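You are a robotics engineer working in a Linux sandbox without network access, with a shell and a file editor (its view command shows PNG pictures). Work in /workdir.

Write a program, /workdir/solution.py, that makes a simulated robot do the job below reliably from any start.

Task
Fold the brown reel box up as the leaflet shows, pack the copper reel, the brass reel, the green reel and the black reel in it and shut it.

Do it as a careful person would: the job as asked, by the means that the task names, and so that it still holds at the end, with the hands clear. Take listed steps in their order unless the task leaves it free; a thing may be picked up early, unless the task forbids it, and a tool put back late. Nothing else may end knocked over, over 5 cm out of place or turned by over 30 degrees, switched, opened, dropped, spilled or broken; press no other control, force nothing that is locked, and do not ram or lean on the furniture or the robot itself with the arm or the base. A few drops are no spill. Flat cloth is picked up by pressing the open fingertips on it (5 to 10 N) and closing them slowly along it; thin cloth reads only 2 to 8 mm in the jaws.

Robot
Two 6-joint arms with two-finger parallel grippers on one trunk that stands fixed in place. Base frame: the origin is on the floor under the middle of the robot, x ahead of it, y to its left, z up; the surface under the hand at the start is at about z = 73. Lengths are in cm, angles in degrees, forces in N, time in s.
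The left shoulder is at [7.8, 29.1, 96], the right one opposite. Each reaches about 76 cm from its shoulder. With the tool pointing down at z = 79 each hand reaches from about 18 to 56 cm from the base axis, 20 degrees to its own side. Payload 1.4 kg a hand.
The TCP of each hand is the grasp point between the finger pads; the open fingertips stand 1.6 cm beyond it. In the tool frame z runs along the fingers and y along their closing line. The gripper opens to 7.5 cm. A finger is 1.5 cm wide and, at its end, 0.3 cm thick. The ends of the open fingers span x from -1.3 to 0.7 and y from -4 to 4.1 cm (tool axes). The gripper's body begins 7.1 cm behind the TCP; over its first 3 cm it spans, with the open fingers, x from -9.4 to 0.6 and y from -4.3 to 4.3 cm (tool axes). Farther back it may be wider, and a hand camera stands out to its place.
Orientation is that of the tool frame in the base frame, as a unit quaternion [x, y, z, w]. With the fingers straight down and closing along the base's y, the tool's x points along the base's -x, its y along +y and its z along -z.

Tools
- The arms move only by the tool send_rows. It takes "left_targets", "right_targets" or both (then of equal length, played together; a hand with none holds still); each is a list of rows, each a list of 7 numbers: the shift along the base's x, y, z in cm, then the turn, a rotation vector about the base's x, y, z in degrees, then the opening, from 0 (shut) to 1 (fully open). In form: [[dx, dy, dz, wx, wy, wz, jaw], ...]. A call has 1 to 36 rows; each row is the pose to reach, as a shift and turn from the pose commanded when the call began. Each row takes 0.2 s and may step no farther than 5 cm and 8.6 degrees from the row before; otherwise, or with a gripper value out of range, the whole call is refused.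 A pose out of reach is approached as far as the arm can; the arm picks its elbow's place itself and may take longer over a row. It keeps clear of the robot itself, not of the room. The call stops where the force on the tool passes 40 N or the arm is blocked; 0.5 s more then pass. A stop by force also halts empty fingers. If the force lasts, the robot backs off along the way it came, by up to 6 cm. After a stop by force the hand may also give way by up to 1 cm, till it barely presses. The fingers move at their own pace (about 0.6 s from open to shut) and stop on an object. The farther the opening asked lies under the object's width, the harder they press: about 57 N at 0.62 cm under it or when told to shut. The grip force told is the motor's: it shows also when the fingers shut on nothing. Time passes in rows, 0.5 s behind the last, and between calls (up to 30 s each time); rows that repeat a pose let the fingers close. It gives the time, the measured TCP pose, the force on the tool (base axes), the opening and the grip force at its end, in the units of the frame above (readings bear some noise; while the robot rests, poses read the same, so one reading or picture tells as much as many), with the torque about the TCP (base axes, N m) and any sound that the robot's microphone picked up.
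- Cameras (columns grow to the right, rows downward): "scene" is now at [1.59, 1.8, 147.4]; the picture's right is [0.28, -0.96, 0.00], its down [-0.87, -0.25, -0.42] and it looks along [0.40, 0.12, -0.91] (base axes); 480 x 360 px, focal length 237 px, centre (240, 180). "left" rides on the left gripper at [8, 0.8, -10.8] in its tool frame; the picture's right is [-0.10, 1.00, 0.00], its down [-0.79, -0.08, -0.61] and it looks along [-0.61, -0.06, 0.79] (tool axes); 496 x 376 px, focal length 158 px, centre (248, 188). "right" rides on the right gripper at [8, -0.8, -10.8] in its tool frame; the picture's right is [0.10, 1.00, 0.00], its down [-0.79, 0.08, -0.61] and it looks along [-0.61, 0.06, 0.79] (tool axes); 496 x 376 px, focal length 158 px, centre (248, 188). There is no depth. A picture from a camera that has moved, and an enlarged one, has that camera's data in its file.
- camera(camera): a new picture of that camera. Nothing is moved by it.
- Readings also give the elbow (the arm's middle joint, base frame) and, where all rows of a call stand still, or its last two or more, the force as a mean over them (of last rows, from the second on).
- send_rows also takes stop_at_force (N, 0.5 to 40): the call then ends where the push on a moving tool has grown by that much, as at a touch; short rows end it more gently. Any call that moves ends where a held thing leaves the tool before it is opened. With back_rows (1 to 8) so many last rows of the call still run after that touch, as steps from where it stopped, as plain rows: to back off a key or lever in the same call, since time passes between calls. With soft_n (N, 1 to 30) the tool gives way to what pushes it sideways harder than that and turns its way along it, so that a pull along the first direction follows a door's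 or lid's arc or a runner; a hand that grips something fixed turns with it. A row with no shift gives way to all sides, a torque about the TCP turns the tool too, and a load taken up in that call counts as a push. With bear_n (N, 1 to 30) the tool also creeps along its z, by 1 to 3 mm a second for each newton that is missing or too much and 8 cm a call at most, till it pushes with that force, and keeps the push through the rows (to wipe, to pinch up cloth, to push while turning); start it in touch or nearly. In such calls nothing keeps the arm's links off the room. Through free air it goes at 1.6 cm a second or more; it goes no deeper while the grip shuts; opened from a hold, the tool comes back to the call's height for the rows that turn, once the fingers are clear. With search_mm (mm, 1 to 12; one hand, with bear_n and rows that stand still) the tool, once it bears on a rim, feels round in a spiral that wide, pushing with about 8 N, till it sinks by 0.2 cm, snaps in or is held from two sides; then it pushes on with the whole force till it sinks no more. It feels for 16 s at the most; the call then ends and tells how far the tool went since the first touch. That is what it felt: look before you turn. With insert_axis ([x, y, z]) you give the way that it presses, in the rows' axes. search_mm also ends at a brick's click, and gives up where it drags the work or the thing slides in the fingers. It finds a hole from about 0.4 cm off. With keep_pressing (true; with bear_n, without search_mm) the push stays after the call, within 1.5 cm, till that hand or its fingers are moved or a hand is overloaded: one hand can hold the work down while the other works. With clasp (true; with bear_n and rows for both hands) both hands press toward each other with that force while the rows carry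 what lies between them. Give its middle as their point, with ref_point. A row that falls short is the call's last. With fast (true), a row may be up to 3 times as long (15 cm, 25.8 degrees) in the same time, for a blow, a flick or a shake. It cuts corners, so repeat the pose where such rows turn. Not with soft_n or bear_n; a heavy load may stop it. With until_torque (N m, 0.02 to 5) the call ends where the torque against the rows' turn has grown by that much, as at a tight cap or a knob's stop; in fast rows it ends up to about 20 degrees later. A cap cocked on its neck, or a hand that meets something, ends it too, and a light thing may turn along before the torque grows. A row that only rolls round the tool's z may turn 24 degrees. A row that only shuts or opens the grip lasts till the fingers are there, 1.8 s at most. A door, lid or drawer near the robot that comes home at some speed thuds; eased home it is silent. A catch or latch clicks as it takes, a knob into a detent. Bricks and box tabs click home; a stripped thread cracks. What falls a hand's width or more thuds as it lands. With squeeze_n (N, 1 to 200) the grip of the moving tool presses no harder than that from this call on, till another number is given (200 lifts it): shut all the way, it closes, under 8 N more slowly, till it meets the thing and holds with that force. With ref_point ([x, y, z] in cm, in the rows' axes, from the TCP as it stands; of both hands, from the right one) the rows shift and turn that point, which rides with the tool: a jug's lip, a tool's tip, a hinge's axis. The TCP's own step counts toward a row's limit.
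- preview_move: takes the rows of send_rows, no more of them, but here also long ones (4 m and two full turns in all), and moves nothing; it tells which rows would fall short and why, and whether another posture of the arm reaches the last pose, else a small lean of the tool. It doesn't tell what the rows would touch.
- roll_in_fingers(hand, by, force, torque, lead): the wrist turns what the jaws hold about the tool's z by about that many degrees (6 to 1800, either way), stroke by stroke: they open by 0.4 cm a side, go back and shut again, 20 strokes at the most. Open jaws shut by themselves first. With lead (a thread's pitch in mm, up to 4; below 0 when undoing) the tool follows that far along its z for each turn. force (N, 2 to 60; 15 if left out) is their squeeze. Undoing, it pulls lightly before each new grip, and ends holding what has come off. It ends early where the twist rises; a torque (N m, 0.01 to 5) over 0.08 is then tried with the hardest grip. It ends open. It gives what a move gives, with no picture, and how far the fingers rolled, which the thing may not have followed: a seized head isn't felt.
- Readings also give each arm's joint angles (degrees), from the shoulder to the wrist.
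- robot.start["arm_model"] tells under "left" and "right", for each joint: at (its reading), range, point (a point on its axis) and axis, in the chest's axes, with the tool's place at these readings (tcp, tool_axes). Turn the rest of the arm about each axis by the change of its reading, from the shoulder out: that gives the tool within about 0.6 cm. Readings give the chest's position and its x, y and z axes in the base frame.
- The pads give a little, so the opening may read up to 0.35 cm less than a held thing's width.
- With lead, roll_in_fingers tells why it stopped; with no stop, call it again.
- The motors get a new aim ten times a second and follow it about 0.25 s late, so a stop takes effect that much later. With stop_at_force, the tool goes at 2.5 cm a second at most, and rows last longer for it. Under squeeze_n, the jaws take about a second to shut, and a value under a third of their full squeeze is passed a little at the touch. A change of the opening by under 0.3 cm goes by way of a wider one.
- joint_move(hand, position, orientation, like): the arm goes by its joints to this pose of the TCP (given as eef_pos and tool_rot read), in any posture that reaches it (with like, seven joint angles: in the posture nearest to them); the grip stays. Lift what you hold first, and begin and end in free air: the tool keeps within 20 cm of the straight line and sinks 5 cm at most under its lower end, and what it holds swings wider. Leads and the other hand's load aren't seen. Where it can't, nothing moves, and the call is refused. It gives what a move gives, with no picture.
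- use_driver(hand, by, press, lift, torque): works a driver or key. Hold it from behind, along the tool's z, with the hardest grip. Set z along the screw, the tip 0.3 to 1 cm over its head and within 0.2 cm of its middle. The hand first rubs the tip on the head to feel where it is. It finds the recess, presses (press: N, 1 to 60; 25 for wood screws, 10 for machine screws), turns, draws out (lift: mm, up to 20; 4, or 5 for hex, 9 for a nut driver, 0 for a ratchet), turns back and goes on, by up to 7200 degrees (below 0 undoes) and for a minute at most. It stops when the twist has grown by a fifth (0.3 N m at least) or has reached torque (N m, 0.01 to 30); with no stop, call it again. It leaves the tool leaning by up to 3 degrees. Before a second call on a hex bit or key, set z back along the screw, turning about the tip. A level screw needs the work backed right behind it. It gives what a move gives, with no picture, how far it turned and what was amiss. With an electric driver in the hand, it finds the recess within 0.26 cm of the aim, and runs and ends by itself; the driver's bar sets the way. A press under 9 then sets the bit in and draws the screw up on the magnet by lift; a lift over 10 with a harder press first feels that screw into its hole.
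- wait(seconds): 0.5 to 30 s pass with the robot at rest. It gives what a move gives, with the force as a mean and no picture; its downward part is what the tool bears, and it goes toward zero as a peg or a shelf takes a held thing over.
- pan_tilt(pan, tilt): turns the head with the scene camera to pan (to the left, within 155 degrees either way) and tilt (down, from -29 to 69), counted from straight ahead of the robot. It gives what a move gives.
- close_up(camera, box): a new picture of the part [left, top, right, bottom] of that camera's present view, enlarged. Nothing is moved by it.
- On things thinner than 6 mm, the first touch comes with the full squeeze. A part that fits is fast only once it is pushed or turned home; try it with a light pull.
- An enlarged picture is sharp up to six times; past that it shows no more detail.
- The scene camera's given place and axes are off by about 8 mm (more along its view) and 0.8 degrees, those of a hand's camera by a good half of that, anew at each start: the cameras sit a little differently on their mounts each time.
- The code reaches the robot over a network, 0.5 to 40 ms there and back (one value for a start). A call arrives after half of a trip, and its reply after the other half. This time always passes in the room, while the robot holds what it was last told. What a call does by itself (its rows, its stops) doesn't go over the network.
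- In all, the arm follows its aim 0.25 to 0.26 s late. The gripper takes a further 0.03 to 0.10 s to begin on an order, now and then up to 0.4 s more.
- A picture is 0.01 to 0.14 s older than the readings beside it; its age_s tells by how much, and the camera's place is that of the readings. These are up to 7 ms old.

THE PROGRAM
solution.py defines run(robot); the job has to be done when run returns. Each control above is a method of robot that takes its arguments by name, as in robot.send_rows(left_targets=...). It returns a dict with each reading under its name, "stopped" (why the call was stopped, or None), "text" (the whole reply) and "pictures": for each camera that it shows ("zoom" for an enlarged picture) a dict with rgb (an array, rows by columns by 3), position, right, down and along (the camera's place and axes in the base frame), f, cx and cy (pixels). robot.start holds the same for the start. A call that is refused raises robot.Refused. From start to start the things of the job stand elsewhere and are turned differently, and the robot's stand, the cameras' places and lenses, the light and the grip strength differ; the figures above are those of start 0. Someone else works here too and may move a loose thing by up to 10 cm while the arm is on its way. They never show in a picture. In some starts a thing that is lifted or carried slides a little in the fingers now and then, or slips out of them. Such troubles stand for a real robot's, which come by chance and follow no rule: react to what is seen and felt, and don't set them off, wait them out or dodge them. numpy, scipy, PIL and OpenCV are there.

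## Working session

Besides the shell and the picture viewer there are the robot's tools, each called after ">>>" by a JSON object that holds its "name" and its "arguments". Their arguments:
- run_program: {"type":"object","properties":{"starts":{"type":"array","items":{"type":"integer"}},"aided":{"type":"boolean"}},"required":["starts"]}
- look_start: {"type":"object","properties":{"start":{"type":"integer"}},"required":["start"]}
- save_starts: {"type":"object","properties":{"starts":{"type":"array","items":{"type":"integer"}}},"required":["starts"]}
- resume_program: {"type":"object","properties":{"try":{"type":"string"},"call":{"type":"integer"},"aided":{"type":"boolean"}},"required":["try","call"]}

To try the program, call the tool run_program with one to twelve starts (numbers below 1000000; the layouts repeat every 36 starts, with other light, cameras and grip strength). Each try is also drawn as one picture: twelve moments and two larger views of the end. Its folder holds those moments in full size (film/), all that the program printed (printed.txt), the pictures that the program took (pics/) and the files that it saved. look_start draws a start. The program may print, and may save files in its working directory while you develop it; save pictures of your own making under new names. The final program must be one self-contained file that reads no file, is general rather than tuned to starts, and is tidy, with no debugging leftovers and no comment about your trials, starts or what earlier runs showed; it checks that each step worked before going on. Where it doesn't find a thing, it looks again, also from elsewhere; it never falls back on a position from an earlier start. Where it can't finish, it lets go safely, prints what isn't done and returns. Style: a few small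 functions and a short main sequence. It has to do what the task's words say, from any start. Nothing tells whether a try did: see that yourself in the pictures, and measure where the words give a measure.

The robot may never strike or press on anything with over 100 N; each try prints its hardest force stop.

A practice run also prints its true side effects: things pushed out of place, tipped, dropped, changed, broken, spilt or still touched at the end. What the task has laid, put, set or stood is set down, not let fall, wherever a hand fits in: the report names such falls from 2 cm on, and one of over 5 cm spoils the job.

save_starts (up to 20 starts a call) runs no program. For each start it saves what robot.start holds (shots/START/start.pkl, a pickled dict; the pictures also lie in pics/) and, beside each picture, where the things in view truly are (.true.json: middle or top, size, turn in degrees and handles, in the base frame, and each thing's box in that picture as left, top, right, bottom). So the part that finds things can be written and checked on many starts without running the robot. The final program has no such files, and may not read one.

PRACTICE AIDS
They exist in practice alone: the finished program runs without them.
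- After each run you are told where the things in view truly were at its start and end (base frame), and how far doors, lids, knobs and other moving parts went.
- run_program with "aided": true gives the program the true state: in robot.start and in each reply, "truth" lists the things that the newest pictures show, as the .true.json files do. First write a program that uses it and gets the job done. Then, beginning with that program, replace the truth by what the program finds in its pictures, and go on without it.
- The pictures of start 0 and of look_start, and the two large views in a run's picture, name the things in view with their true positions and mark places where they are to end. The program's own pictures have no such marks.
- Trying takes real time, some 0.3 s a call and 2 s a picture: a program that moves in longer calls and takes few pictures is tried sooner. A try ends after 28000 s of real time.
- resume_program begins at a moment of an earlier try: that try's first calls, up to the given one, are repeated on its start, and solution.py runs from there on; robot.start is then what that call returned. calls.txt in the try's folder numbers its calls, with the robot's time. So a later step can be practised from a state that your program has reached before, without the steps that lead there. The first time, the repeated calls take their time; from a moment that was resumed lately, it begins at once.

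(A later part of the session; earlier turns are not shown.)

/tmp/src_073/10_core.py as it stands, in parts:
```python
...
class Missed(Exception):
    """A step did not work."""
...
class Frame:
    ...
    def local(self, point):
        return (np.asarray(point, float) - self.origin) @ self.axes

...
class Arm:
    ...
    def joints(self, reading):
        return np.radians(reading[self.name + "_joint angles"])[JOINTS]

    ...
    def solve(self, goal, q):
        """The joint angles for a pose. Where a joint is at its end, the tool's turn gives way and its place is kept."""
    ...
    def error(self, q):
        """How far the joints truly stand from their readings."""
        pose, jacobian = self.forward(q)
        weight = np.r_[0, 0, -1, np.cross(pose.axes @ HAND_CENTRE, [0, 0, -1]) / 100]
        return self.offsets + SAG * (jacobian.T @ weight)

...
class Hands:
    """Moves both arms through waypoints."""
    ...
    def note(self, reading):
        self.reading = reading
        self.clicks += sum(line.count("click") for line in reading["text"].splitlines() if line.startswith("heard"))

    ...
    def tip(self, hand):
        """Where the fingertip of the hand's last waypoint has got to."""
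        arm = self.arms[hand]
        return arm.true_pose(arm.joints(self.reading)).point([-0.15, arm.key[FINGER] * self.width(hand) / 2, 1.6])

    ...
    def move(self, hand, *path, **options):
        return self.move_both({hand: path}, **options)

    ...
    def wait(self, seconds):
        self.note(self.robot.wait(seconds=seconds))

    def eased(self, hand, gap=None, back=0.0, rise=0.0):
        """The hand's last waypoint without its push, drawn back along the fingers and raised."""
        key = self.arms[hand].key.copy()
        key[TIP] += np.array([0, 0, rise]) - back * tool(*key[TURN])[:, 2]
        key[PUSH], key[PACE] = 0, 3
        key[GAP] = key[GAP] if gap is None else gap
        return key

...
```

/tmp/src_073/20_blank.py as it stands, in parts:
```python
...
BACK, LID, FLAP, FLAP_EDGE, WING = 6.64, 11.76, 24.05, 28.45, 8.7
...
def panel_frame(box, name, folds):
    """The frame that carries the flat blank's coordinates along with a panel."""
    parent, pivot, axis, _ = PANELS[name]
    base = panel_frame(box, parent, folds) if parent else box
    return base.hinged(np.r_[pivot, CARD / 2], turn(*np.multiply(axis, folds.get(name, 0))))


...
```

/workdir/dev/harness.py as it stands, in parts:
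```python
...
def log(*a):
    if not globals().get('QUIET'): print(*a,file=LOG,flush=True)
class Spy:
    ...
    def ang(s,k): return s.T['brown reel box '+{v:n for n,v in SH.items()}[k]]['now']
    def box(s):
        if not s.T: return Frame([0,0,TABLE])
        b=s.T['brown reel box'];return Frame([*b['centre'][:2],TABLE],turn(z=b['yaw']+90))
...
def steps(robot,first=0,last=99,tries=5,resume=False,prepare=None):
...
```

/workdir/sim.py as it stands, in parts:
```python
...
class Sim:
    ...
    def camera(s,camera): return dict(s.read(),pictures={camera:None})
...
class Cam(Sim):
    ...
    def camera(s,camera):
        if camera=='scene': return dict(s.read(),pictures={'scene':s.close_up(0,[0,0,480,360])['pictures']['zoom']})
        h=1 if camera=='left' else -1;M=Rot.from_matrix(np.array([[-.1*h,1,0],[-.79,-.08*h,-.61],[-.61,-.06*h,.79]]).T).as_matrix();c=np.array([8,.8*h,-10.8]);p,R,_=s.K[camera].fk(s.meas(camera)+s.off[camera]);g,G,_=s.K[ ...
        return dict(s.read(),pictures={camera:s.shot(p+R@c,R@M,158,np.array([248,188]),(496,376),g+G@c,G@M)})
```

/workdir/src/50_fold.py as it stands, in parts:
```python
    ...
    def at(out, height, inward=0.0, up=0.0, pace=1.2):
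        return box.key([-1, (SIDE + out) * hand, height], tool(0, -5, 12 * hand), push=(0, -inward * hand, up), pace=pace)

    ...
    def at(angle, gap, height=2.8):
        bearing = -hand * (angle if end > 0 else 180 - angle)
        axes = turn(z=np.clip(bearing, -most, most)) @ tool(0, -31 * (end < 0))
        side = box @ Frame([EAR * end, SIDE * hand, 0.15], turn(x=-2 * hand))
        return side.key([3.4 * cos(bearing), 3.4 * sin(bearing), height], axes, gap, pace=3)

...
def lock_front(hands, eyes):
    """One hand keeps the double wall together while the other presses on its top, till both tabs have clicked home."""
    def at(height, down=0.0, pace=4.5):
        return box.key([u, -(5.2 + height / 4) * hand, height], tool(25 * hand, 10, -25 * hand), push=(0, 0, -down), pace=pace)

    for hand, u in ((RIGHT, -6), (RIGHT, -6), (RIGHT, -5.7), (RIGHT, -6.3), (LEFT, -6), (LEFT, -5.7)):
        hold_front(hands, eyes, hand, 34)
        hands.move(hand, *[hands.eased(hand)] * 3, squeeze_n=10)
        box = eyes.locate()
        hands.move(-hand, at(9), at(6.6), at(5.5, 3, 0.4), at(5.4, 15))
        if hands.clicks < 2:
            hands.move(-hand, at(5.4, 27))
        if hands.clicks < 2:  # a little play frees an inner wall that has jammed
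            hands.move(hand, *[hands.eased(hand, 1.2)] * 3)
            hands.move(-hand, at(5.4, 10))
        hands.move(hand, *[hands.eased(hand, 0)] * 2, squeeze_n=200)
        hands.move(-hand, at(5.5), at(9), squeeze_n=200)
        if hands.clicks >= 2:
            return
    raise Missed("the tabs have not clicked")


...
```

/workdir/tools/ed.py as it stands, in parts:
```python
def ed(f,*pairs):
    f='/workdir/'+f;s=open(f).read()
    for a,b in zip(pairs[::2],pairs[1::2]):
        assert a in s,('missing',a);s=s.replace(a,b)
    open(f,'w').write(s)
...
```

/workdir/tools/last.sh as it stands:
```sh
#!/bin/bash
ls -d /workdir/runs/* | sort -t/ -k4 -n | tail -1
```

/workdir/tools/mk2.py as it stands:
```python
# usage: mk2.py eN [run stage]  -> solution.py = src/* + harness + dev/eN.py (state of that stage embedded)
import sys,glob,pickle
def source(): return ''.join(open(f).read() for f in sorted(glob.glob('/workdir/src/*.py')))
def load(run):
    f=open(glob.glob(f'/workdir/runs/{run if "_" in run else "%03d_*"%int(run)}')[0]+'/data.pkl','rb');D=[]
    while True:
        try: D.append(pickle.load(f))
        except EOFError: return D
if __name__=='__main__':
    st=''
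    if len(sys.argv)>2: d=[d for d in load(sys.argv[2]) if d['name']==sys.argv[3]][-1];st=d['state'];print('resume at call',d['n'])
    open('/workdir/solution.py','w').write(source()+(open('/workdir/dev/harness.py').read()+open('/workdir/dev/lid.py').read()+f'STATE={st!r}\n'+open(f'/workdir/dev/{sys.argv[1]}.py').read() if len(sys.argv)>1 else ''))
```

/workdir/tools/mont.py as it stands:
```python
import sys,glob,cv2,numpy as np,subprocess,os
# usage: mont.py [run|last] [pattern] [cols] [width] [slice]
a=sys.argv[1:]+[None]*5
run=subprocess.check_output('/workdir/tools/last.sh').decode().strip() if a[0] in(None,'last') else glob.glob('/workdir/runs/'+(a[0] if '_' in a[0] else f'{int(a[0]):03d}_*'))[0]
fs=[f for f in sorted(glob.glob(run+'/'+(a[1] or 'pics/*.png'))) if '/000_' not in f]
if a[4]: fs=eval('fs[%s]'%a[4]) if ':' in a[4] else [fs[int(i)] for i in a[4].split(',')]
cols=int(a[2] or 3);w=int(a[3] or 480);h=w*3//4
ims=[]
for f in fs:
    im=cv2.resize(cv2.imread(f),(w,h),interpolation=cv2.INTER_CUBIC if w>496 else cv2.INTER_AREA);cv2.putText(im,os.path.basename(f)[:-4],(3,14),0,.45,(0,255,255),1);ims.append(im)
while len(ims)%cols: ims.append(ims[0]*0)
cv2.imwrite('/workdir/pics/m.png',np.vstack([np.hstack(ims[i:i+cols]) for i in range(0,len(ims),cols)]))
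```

```bash
cd /workdir; cat runs/074_*/log.txt | cut -c1-200; grep -E "WT=" runs/067_start54/log.txt | sed -E 's/(RS|LS|RF|LF|BW|RB|LB|LID|LW|RW)=[-0-9]+ ?//g' | cut -c1-110 | tail -14
```

```text
#150 hold_front t=304 box(34.2,-4.4,0.1;-1/0) RS=89 LS=89 RF=90 LF=90 RB=88 LB=88 FW=90 WT=70 IW=110 BW=17 |r F2 w0.82/53 
   see hold_front [0.91] err 0.1,0.0,-0.6 BW=16/17
       [90.0, 69.7, 110.4]
#152 prepare t=305 |r F3 w0.86/13 
       [90.0, 69.6, 110.5]
   see prepare [0.9] err 0.1,-0.1,-0.6 BW=16/17
#154 prepare t=309 WT=84 IW=96 |l e-0.4,0.8,-0.4 F32 w0.02 >>heard: click, click 
       [89.6, 84.1, 96.4]
#155 prepare t=311 WT=90 IW=89 |r F2 w1.22 
       [89.5, 90.1, 89.1]
#156 prepare(w) t=314 
       [89.5, 90.5, 88.7]
#157 prepare t=315 |l e-0.2,0.5,-0.0 F14 w0.02 
       [89.4, 90.6, 88.6]
#158 prepare t=316 |r F1 w0.89/53 
       [89.5, 90.6, 90.0]
#159 prepare t=318 |l F1 w0.02 
       [89.5, 90.3, 90.3]
#160 withdraw t=319 |r e-0.4,-0.1,-0.1 F2 w2.87 
#162 withdraw t=324 |l F2 w7.47 |r F1 w7.45 
       [89.4, 88.8, 90.4]
#163 prepare(w) t=335 
       [89.4, 88.8, 90.4]
== 6 (call 148) FW=90 WT=70 IW=110
#153 lock_front t=309 WT=80 IW=100 |l e-0.2,0.6,0.1 F21 w0.01 >>heard: click, click 
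== 7 (call 155) FW=90 WT=80 IW=100
== 8 (call 164) FW=90 WT=80 IW=101 FL=51
== 9 (call 172) FW=90 WT=80 IW=101 FL=51
#173 withdraw t=349 WT=78 |r F2 w2.86 
== 10 (call 185) FW=90 WT=78 IW=102 FL=51 
#195 withdraw t=391 WT=77 |l F2 w2.86 
== 11 (call 197) FW=90 WT=77 IW=102 FL=51 
== 12 (call 210) FW=90 WT=77 IW=102 FL=51 
== 13 (call 235) FW=90 WT=77 IW=102 FL=51 
== 14 (call 248) FW=90 WT=77 IW=102 FL=51 
== 15 (call 261) FW=90 WT=77 IW=102 FL=51 
== 16 (call 281) FW=90 WT=76 IW=103 FL=87 
```

```bash
cd /workdir; PYTHONPATH=tools python3 - <<'E'
from ed import *
ed('src/50_fold.py','''        if hands.clicks < 2:
            hands.move(-hand, at(5.4, 27))
        if hands.clicks < 2:  # a little play frees an inner wall that has jammed
            hands.move(hand, *[hands.eased(hand, 1.2)] * 3)
            hands.move(-hand, at(5.4, 10))
''','''        hands.move(-hand, at(5.4, 27))
        hands.move(hand, *[hands.eased(hand, 1.2)] * 3)  # with a little play the inner wall sinks all the way
        hands.wait(2.5)
        hands.move(-hand, at(5.4, 10))
''')
E
sed -n '/== 7 /,/== 8 /p' runs/073_start95/log.txt | cut -c1-200
cat > dev/e6.py <<'E'
def run(robot):
    global grip_panel
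    def grip_panel(hands,hand,at,fold):
        s=hands.robot;roll=46
        under = at(1, fold - 4, 5.5, roll, 2.2)
        for keys in ([at(1, max(fold, 30), 6, roll + 6, 7, pace=4.5), under],[at(1, fold + 6, 2.5, roll, 2.5)] * 2,[at(1, roll, 0)] * 2):
            hands.move(hand,*keys);s.camera(camera='left')
            log('   tip in lid frame',panel_frame(s.box(),'lid',{'back':s.ang('BW'),'lid':s.ang('LID')}).local(hands.tip(hand))-[FLAP,0,.15],s.ang('BW'),s.ang('LID'),s.ang('FL'),np.degrees(hands.arms[hand].q),np.degrees(hands.arms[hand].offsets))
        raise Missed('x')
    Hands.retreat=lambda s:None
    steps(robot,7,8,tries=1,resume=True)
E
python3 tools/mk2.py e6 073_start95 7
```

```text
== 7 (call 123) 
#124 hold_front t=256 |r F3 w0.82/58 
   see hold_front [1.] at 31.7,-2.3,-0.7 BW=16/nan
#126 raise_back t=261 |l e-0.4,-0.0,-0.2 F4 w0.00 
#127 raise_back(w) t=264 
#128 raise_back t=266 |l F1 w0.00 
   see raise_back [0.94 0.94] at 31.5,-2.3,-0.4 BW=44/nan
#130 grip_panel t=270 |l e0.3,-0.3,1.0 F5 w0.00 
!!! MISSED raise the back wall and fold the flap the panel is not in the jaws
#131 withdraw t=274 |l F3 w7.49 
#132 withdraw t=276 |r F1 w2.85 
#134 withdraw t=281 |r F2 w7.45 
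#135 withdraw t=283 |l F1 w7.49 
#136 withdraw t=284 |r F2 w7.45 
#137 withdraw t=285 |l F2 w7.49 |r F1 w7.45 
   see hold_front [0.79] at 31.1,-2.2,-0.6 BW=40/nan
#139 hold_front t=290 |r e-0.5,0.1,-0.3 F4 w0.83/57 
#140 hold_front t=291 |r e-0.4,0.2,-0.3 F5 w0.83/57 
   see hold_front [0.88] at 30.7,-2.3,-0.7 BW=39/nan
#142 raise_back t=297 |l F5 w0.02 
#143 raise_back(w) t=299 
#144 raise_back t=301 |l F4 w0.02 
   see raise_back [0.87 0.87] at 30.5,-2.1,1.1 BW=47/nan
#146 grip_panel t=306 |l F4 w0.20/48 
#147 fold_flap t=308 |l F2 w0.19/48 
#148 fold_flap t=310 |l e-0.2,0.2,-0.6 F0 w5.00 
== 8 (call 148) 
resume at call 123
```

>>> {"name": "resume_program", "arguments": {"try": "073_start95", "call": 123, "aided": true}}

```text
start 95: the program ran to its end; ended at 271 s after 13 calls; force stops 0; side effects: reel box front is still touched; reel box inner is still touched; picture: runs/075_start95/film.png
truly, at the start (base frame, cm): brown reel box middle [43.2, -3.9, 73.1], turned -76.0 degrees; copper reel middle [45.8, -30.4, 74.0], turned -130.0 degrees; brown reel box inside top [43.4, -3.9, 73.3], turned -76.0 degrees; brass reel middle [45.1, 20.3, 74.0], turned -52.0 degrees; green reel middle [57.2, -31.0, 74.0], turned -23.0 degrees; black reel middle [30.9, 22.1, 74.0], turned 6.0 degrees; brown reel box left front ear middle [31.4, 5.2, 73.1], turned to -0.0 degrees (shut 90.0, open 0.0); brown reel box left side middle [40.4, 7.4, 73.1], turned to 0.0 degrees (shut 90.0, open 0.0); brown reel box front wall middle [34.3, -6.1, 73.1], turned to -0.0 degrees (shut 90.0, open 0.0); brown reel box wall top middle [31.5, -6.8, 73.1], turned to -0.0 degrees (shut 90.0, open 0.0); brown reel box inner wall middle [28.7, -7.5, 73.1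], turned to -0.0 degrees (shut 90.0, open 0.0); brown reel box left back ear middle [49.3, 9.6, 73.1], turned to 0.0 degrees (shut 90.0, open 0.0); clamp bar middle [36.5, -67.0, 73.6], turned 0.0 degrees; wire guide middle [43.5, -62.5, 74.8], turned -90.0 degrees; wire guide middle [43.5, -68.0, 74.8], turned -90.0 degrees; brown reel box back wall middle [52.2, -1.7, 73.1], turned to -0.0 degrees (shut 90.0, open 0.0)
truly, at the end (base frame, cm): brown reel box middle [31.6, -2.3, 73.3], turned -91.0 degrees; copper reel middle [45.8, -30.4, 74.0], turned -130.0 degrees; brown reel box inside top [31.7, -2.3, 73.4], turned -91.0 degrees; brass reel middle [45.1, 20.3, 74.0], turned -52.0 degrees; green reel middle [57.2, -31.0, 74.0], turned -23.0 degrees; black reel middle [30.9, 22.1, 74.0], turned 6.0 degrees; brown reel box front wall middle [24.8, -2.3, 75.7], turned to 89.6 degrees (shut 90.0, open 0.0); brown reel box inner wall middle [25.5, -2.3, 75.8], turned to 99.5 degrees (shut 90.0, open 0.0); brown reel box wall top middle [25.1, -2.3, 78.3], turned to 81.0 degrees (shut 90.0, open 0.0); brown reel box lid flap middle [52.8, -2.5, 86.3], turned to -0.3 degrees (shut 90.0, open 0.0); brown reel box right side middle [31.4, -11.5, 75.8], turned to 89.9 degrees (shut 90.0, open 0.0); brown reel box left lid wing middle [46.9, 8.1, 81.1], turned to 1.5 degrees (shut 90.0, open 0.0); brown reel box lid middle [46.6, -2.5, 80.9], turned to 0.3 degrees (shut 90.0, open 0.0); brown reel box right back ear middle [37.9, -8.7, 75.9], turned to 88.4 degrees (shut 90.0, open 0.0); brown reel box left side middle [31.6, 6.8, 75.8], turned to 89.9 degrees (shut 90.0, open 0.0); brown reel box back wall middle [40.1, -2.4, 75.1], turned to 40.5 degrees (shut 90.0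, open 0.0)
truly, parts that move: brown reel box left front ear turns from 90 (shut) to 0 (open) degrees: -0 at the start, -17.8 to 142.6 on the way, 89.6 at the end; brown reel box left side turns from 90 (shut) to 0 (open) degrees: 0 at the start, -0.1 to 142.7 on the way, 89.9 at the end; brown reel box front wall turns from 90 (shut) to 0 (open) degrees: -0 at the start, -0 to 90.4 on the way, 89.6 at the end; brown reel box wall top turns from 90 (shut) to 0 (open) degrees: -0 at the start, -0.1 to 81.4 on the way, 81 at the end; brown reel box inner wall turns from 90 (shut) to 0 (open) degrees: -0 at the start, -0 to 111.4 on the way, 99.5 at the end; brown reel box left back ear turns from 90 (shut) to 0 (open) degrees: 0 at the start, -17.8 to 153.1 on the way, 90.1 at the end; brown reel box back wall turns from 90 (shut) to 0 (open) degrees: -0 at the start, -5.4 to 41.2 on the way, 40.5 at the end; brown reel box right front ear turns from 90 (shut) to 0 (open) degrees: -0 at the start, -30.6 to 140.3 on the way, 89.6 at the end
```

```bash
cd /workdir; cat runs/075_*/log.txt | cut -c1-200;  python3 tools/mont.py 75 'pics/*left.png' 3 496 -3:
```

```text
#125 hold_front t=256 box(31.8,-2.3,0.2;-1/1) RS=90 LS=90 RF=90 LF=90 RB=87 LB=88 FW=90 WT=81 IW=99 BW=16 |r e0.4,-0.3,0.0 F4 w0.86/57 
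   see hold_front [1.] err 0.0,0.0,0.3 BW=16/16
#127 raise_back t=261 LB=90 LID=15 LW=5 |l e-0.4,-0.1,-0.1 F4 w0.00 
#128 raise_back(w) t=264 
#129 raise_back t=266 BW=41 LW=2 |l F4 w0.00 
   see raise_back [0.94 0.95] err -0.0,0.0,0.7 BW=44/41
#131 grip_panel t=270 LID=0 |l e-0.7,0.0,-0.2 F3 w5.46 
   tip in lid frame [1.45 4.31 0.17] 40.7 0.4 -0.3 [ 21.65  69.22  27.24  67.81  50.4  -61.81] [-0.02  0.02 -0.05 -5.56 -0.75  2.61]
#133 grip_panel t=271 |l e0.8,-0.6,1.9 F1 w2.50 
   tip in lid frame [4.28 3.66 1.22] 40.7 0.4 -0.3 [ 21.67  68.65  27.24  68.15  50.42 -61.67] [-0.02  0.02 -0.05 -5.56 -0.75  2.61]
#135 grip_panel t=272 |l e0.3,-0.3,0.4 F1 w0.01 
   tip in lid frame [2.39 3.92 2.24] 40.7 0.3 -0.3 [ 22.3   60.56  40.79  62.54  50.57 -61.07] [-0.02  0.02 -0.05 -5.56 -0.75  2.61]
!!! MISSED raise the back wall and fold the flap x
```

View /workdir/pics/m.png

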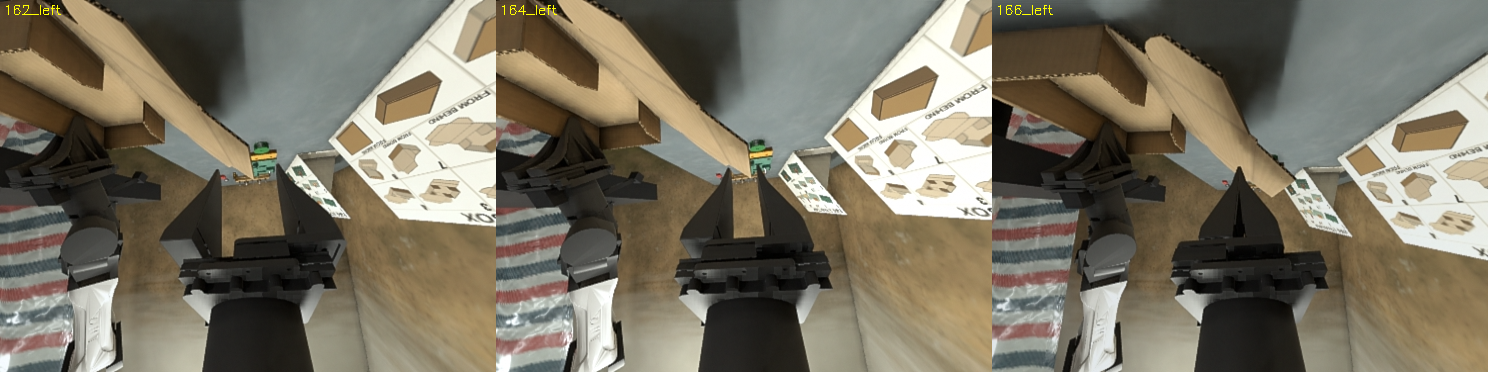

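```bash
cd /workdir; cat > dev/e6.py <<'E'
def run(robot):
    global grip_panel
    def grip_panel(hands,hand,at,fold):
        s=hands.robot;roll=46;A=hands.arms[hand]
        under = at(1, fold - 4, 5.5, roll, 2.2)
        for keys in ([at(1, max(fold, 30), 6, roll + 6, 7, pace=4.5)],[ under],[at(1, fold + 6, 2.5, roll, 2.5)] * 2,[at(1, roll, 0)] * 2):
            hands.move(hand,*keys)
            log('   q',np.degrees(A.q),'meas',np.degrees(A.joints(hands.reading)),'err',np.degrees(A.error(A.q)),'cmd-meas',A.command.origin-hands.reading['left_eef_pos'],A.drag)
        raise Missed('x')
    Hands.retreat=lambda s:None
    steps(robot,7,8,tries=1,resume=True)
E
python3 tools/mk2.py e6 073_start95 7
```

```text
resume at call 123
```

>>> {"name": "resume_program", "arguments": {"try": "073_start95", "call": 123, "aided": true}}

```text
start 95: the program ran to its end; ended at 273 s after 11 calls; force stops 0; side effects: reel box front is still touched; reel box inner is still touched; reel box flap is still touched; picture: runs/076_start95/film.png
truly, at the start (base frame, cm): brown reel box middle [43.2, -3.9, 73.1], turned -76.0 degrees; copper reel middle [45.8, -30.4, 74.0], turned -130.0 degrees; brown reel box inside top [43.4, -3.9, 73.3], turned -76.0 degrees; brass reel middle [45.1, 20.3, 74.0], turned -52.0 degrees; green reel middle [57.2, -31.0, 74.0], turned -23.0 degrees; black reel middle [30.9, 22.1, 74.0], turned 6.0 degrees; brown reel box left front ear middle [31.4, 5.2, 73.1], turned to -0.0 degrees (shut 90.0, open 0.0); brown reel box left side middle [40.4, 7.4, 73.1], turned to 0.0 degrees (shut 90.0, open 0.0); brown reel box front wall middle [34.3, -6.1, 73.1], turned to -0.0 degrees (shut 90.0, open 0.0); brown reel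 box wall top middle [31.5, -6.8, 73.1], turned to -0.0 degrees (shut 90.0, open 0.0); brown reel box inner wall middle [28.7, -7.5, 73.1], turned to -0.0 degrees (shut 90.0, open 0.0); brown reel box left back ear middle [49.3, 9.6, 73.1], turned to 0.0 degrees (shut 90.0, open 0.0); clamp bar middle [36.5, -67.0, 73.6], turned 0.0 degrees; wire guide middle [43.5, -62.5, 74.8], turned -90.0 degrees; wire guide middle [43.5, -68.0, 74.8], turned -90.0 degrees; brown reel box back wall middle [52.2, -1.7, 73.1], turned to -0.0 degrees (shut 90.0, open 0.0)
truly, at the end (base frame, cm): brown reel box middle [31.3, -2.2, 73.2], turned -90.0 degrees; copper reel middle [45.8, -30.4, 74.0], turned -130.0 degrees; brown reel box inside top [31.5, -2.2, 73.3], turned -90.0 degrees; brass reel middle [45.1, 20.3, 74.0], turned -52.0 degrees; green reel middle [57.2, -31.0, 74.0], turned -23.0 degrees; black reel middle [30.9, 22.1, 74.0], turned 6.0 degrees; brown reel box front wall middle [24.7, -2.2, 75.7], turned to 89.6 degrees (shut 90.0, open 0.0); brown reel box inner wall middle [25.3, -2.2, 75.8], turned to 99.7 degrees (shut 90.0, open 0.0); brown reel box lid flap middle [49.8, -2.2, 88.2], turned to 38.3 degrees (shut 90.0, open 0.0); brown reel box wall top middle [25.0, -2.2, 78.3], turned to 80.7 degrees (shut 90.0, open 0.0); brown reel box right side middle [31.3, -11.4, 75.7], turned to 89.9 degrees (shut 90.0, open 0.0); brown reel box left lid wing middle [45.8, 8.4, 81.7], turned to 1.4 degrees (shut 90.0, open 0.0); brown reel box lid middle [45.7, -2.2, 81.5], turned to 4.6 degrees (shut 90.0, open 0.0); brown reel box right back ear middle [37.7, -8.5, 75.8], turned to 88.3 degrees (shut 90.0, open 0.0); brown reel box left side middle [31.3, 6.9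, 75.7], turned to 89.9 degrees (shut 90.0, open 0.0); brown reel box back wall middle [39.8, -2.2, 75.0], turned to 44.3 degrees (shut 90.0, open 0.0)
truly, parts that move: brown reel box left front ear turns from 90 (shut) to 0 (open) degrees: -0 at the start, -0 to -0 on the way, -0 at the end; brown reel box left side turns from 90 (shut) to 0 (open) degrees: 0 at the start, 0 to 89.9 on the way, 89.9 at the end; brown reel box front wall turns from 90 (shut) to 0 (open) degrees: -0 at the start, -0 to 90.3 on the way, 89.6 at the end; brown reel box wall top turns from 90 (shut) to 0 (open) degrees: -0 at the start, -0 to 81.4 on the way, 80.7 at the end; brown reel box inner wall turns from 90 (shut) to 0 (open) degrees: -0 at the start, -0 to 99.7 on the way, 99.7 at the end; brown reel box left back ear turns from 90 (shut) to 0 (open) degrees: 0 at the start, 0 to 90.1 on the way, 89.2 at the end; brown reel box back wall turns from 90 (shut) to 0 (open) degrees: -0 at the start, -0 to 90.5 on the way, 44.3 at the end; brown reel box right side turns from 90 (shut) to 0 (open) degrees: 89.9 at the start, 89.9 to 89.9 on the way, 89.9 at the end
```

```bash
cd /workdir; tail -10 runs/076_*/log.txt | cut -c1-240
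```

```text
   see raise_back [0.95 0.95] err -0.0,0.0,0.7 BW=45/41
#131 grip_panel t=269 |l e-0.6,0.1,-1.2 F4 w6.06 
   q [ 22.12  62.01  29.69  67.3   52.64 -62.18] meas [ 22.4  62.7  29.2  73.5  53.7 -64.6] err [-0.02  0.22  0.78 -5.27 -0.63  2.61] cmd-meas [ 0.46 -0.2   0.56] [ 1.  1. -1.  1.  1. -1.]
#132 grip_panel t=271 |l e-0.1,-0.3,-0.5 F2 w5.47 
   q [ 21.65  69.22  27.24  67.81  50.4  -61.8 ] meas [ 21.9  69.7  26.3  72.9  50.8 -64.5] err [-0.02  0.23  0.76 -5.35 -0.62  2.61] cmd-meas [-0.14  0.18  0.02] [-0.18  1.   -1.    1.   -1.   -0.05]
#133 grip_panel t=272 box(31.5,-2.3,0.1;0/1) BW=43 LID=2 FL=9 |l e0.2,-0.4,0.5 F2 w2.41/2 
   q [ 21.67  68.65  27.24  68.15  50.42 -61.67] meas [ 21.8  67.2  28.4  71.5  50.3 -64.1] err [-0.02  0.23  0.76 -5.34 -0.62  2.61] cmd-meas [-0.24  0.28  0.16] [-0.13 -0.41 -1.    1.   -0.96  0.28]
#134 grip_panel t=273 BW=44 LID=5 FL=38 |l e0.7,-0.9,2.2 F4 w0.22/54 
   q [ 22.29  60.54  40.82  62.52  50.57 -61.06] meas [ 22.5  57.8  41.3  64.9  49.9 -63.1] err [-0.02  0.22  0.77 -5.34 -0.62  2.61] cmd-meas [-0.86  0.43 -1.46] [ 1.   -1.    1.   -1.   -0.58  1.  ]
!!! MISSED raise the back wall and fold the flap x
```

```bash
cd /workdir; cat > dev/e6.py <<'E'
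def run(robot):
    global grip_panel
    def grip_panel(hands,hand,at,fold):
        s=hands.robot;roll=46;A=hands.arms[hand]
        under = at(1, fold - 4, 5.5, roll, 2.2)
        for keys in ([at(1, max(fold, 30), 6, roll + 6, 7, pace=4.5), under],[at(1, fold + 6, 2.5, roll, 2.5)] * 2,[at(1, roll, 0)] * 2):
            hands.move(hand,*keys)
            log('   qcmd',np.degrees(A.solve(A.command,A.q)))
            for i in range(6):
                r=hands.reading;log('      ',r['time_s'],'meas',np.degrees(A.joints(r)),'cmd-meas',A.command.origin-r['left_eef_pos']);hands.note(s.robot.wait(seconds=.5))
        raise Missed('x')
    Hands.retreat=lambda s:None
    steps(robot,7,8,tries=1,resume=True)
E
python3 tools/mk2.py e6 073_start95 7
```

```text
resume at call 123
```

>>> {"name": "resume_program", "arguments": {"try": "073_start95", "call": 123, "aided": true}}

```text
start 95: the program ran to its end; ended at 290 s after 28 calls; force stops 0; side effects: reel box front is still touched; reel box inner is still touched; reel box lid is still touched; reel box flap is still touched; picture: runs/077_start95/film.png
truly, at the start (base frame, cm): brown reel box middle [43.2, -3.9, 73.1], turned -76.0 degrees; copper reel middle [45.8, -30.4, 74.0], turned -130.0 degrees; brown reel box inside top [43.4, -3.9, 73.3], turned -76.0 degrees; brass reel middle [45.1, 20.3, 74.0], turned -52.0 degrees; green reel middle [57.2, -31.0, 74.0], turned -23.0 degrees; black reel middle [30.9, 22.1, 74.0], turned 6.0 degrees; brown reel box left front ear middle [31.4, 5.2, 73.1], turned to -0.0 degrees (shut 90.0, open 0.0); brown reel box left side middle [40.4, 7.4, 73.1], turned to 0.0 degrees (shut 90.0, open 0.0); brown reel box front wall middle [34.3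, -6.1, 73.1], turned to -0.0 degrees (shut 90.0, open 0.0); brown reel box wall top middle [31.5, -6.8, 73.1], turned to -0.0 degrees (shut 90.0, open 0.0); brown reel box inner wall middle [28.7, -7.5, 73.1], turned to -0.0 degrees (shut 90.0, open 0.0); brown reel box left back ear middle [49.3, 9.6, 73.1], turned to 0.0 degrees (shut 90.0, open 0.0); clamp bar middle [36.5, -67.0, 73.6], turned 0.0 degrees; wire guide middle [43.5, -62.5, 74.8], turned -90.0 degrees; wire guide middle [43.5, -68.0, 74.8], turned -90.0 degrees; brown reel box back wall middle [52.2, -1.7, 73.1], turned to -0.0 degrees (shut 90.0, open 0.0)
truly, at the end (base frame, cm): brown reel box middle [32.0, -2.1, 73.6], turned -91.0 degrees; copper reel middle [45.8, -30.4, 74.0], turned -130.0 degrees; brass reel middle [45.1, 20.3, 74.0], turned -52.0 degrees; green reel middle [57.2, -31.0, 74.0], turned -23.0 degrees; black reel middle [30.9, 22.1, 74.0], turned 6.0 degrees; brown reel box front wall middle [25.2, -2.0, 75.9], turned to 90.0 degrees (shut 90.0, open 0.0); brown reel box inner wall middle [25.9, -2.0, 76.0], turned to 99.6 degrees (shut 90.0, open 0.0); brown reel box wall top middle [25.5, -2.0, 78.5], turned to 81.0 degrees (shut 90.0, open 0.0); brown reel box lid flap middle [49.8, -2.6, 89.5], turned to 31.5 degrees (shut 90.0, open 0.0); brown reel box right side middle [31.7, -11.3, 76.0], turned to 89.8 degrees (shut 90.0, open 0.0); brown reel box left lid wing middle [46.1, 8.2, 82.9], turned to 1.4 degrees (shut 90.0, open 0.0); brown reel box lid middle [45.8, -2.4, 82.5], turned to 4.2 degrees (shut 90.0, open 0.0); brown reel box right back ear middle [38.2, -8.5, 76.3], turned to 88.3 degrees (shut 90.0, open 0.0); brown reel box left side middle [32.0,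 7.0, 76.3], turned to 89.8 degrees (shut 90.0, open 0.0); brown reel box back wall middle [40.4, -2.2, 75.8], turned to 46.0 degrees (shut 90.0, open 0.0); brown reel box left back ear middle [38.4, 4.1, 76.5], turned to 89.2 degrees (shut 90.0, open 0.0)
truly, parts that move: brown reel box left front ear turns from 90 (shut) to 0 (open) degrees: -0 at the start, -0 to -0 on the way, -0 at the end; brown reel box left side turns from 90 (shut) to 0 (open) degrees: 0 at the start, 0 to 89.9 on the way, 89.8 at the end; brown reel box front wall turns from 90 (shut) to 0 (open) degrees: -0 at the start, -0 to 90.3 on the way, 90 at the end; brown reel box wall top turns from 90 (shut) to 0 (open) degrees: -0 at the start, -0 to 81.4 on the way, 81 at the end; brown reel box inner wall turns from 90 (shut) to 0 (open) degrees: -0 at the start, -0 to 99.9 on the way, 99.6 at the end; brown reel box left back ear turns from 90 (shut) to 0 (open) degrees: 0 at the start, 0 to 90.1 on the way, 89.2 at the end; brown reel box back wall turns from 90 (shut) to 0 (open) degrees: -0 at the start, -0 to 90.5 on the way, 46 at the end; brown reel box right side turns from 90 (shut) to 0 (open) degrees: 89.9 at the start, 89.8 to 89.9 on the way, 89.8 at the end
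```

```bash
cd /workdir; tail -25 runs/077_*/log.txt | cut -c1-240
```

```text
#131 grip_panel t=270 |l e-0.5,0.0,-0.7 F5 w5.50 
   qcmd [ 21.6   69.25  27.24  72.86  50.3  -64.36]
       269.6 meas [ 21.8  70.1  25.6  74.6  51.  -64.4] cmd-meas [ 0.31 -0.03  0.2 ]
       270.6 meas [ 21.9  70.2  25.6  73.9  51.  -64.4] cmd-meas [0.05 0.06 0.18]
       271.6 meas [ 21.9  70.2  26.   73.9  51.  -64.4] cmd-meas [0.2  0.02 0.41]
       272.6 meas [ 21.9  70.2  26.   73.9  51.  -64.4] cmd-meas [0.2  0.01 0.42]
       273.6 meas [ 21.9  70.2  26.1  73.9  51.  -64.4] cmd-meas [0.2  0.01 0.42]
       274.7 meas [ 21.9  70.2  26.1  73.9  51.  -64.4] cmd-meas [0.21 0.01 0.42]
#132 grip_panel t=277 BW=42 LID=3 FL=11 |l e-1.0,0.0,-0.7 F4 w2.53/2 
   qcmd [ 21.64  67.56  27.24  73.2   50.35 -64.1 ]
       276.6 meas [ 21.9  71.4  21.8  78.2  50.6 -63.9] cmd-meas [ 0.88 -0.18  1.13]
       277.6 meas [ 21.9  68.9  25.9  74.4  50.3 -63.9] cmd-meas [0.35 0.12 0.63]
       278.6 meas [ 21.9  68.9  25.9  74.5  50.3 -63.9] cmd-meas [0.36 0.11 0.61]
       279.6 meas [ 21.9  68.9  25.9  74.5  50.3 -63.9] cmd-meas [0.38 0.11 0.6 ]
       280.6 meas [ 21.9  68.9  25.8  74.6  50.3 -63.9] cmd-meas [0.39 0.1  0.59]
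       281.6 meas [ 21.9  68.9  25.8  74.6  50.3 -63.9] cmd-meas [0.4  0.1  0.58]
#133 grip_panel t=284 box(31.3,-2.3,0.1;0/0) BW=46 LID=5 FL=35 |l e0.9,-1.0,2.7 F2 w0.21/56 
   qcmd [ 22.67  59.53  40.59  67.48  50.77 -63.29]
       283.5 meas [ 22.5  57.3  41.2  64.6  49.8 -63.1] cmd-meas [-1.03  0.6  -2.  ]
       284.5 meas [ 22.3  57.3  41.6  64.5  49.1 -63.1] cmd-meas [-0.97  0.45 -1.86]
       285.6 meas [ 22.4  58.3  42.9  68.9  49.3 -63.1] cmd-meas [ 1.21 -0.37 -0.11]
       286.6 meas [ 22.4  58.4  42.5  69.3  49.5 -63.1] cmd-meas [ 1.22 -0.38 -0.18]
       287.6 meas [ 22.5  58.4  42.4  69.3  49.5 -63.1] cmd-meas [ 1.22 -0.36 -0.19]
       288.6 meas [ 22.5  58.4  42.4  69.3  49.5 -63.1] cmd-meas [ 1.22 -0.35 -0.19]
!!! MISSED raise the back wall and fold the flap x
```

```bash
cd /workdir && ls && wc -l src/*
```

```text
dev
exp
loc
mc.py
pics
runs
shots
sim.py
solution.py
src
start0
tools
  375 src/10_core.py
   49 src/20_blank.py
  271 src/30_eyes.py
  157 src/40_place.py
  336 src/50_fold.py
   36 src/60_main.py
 1224 total
```

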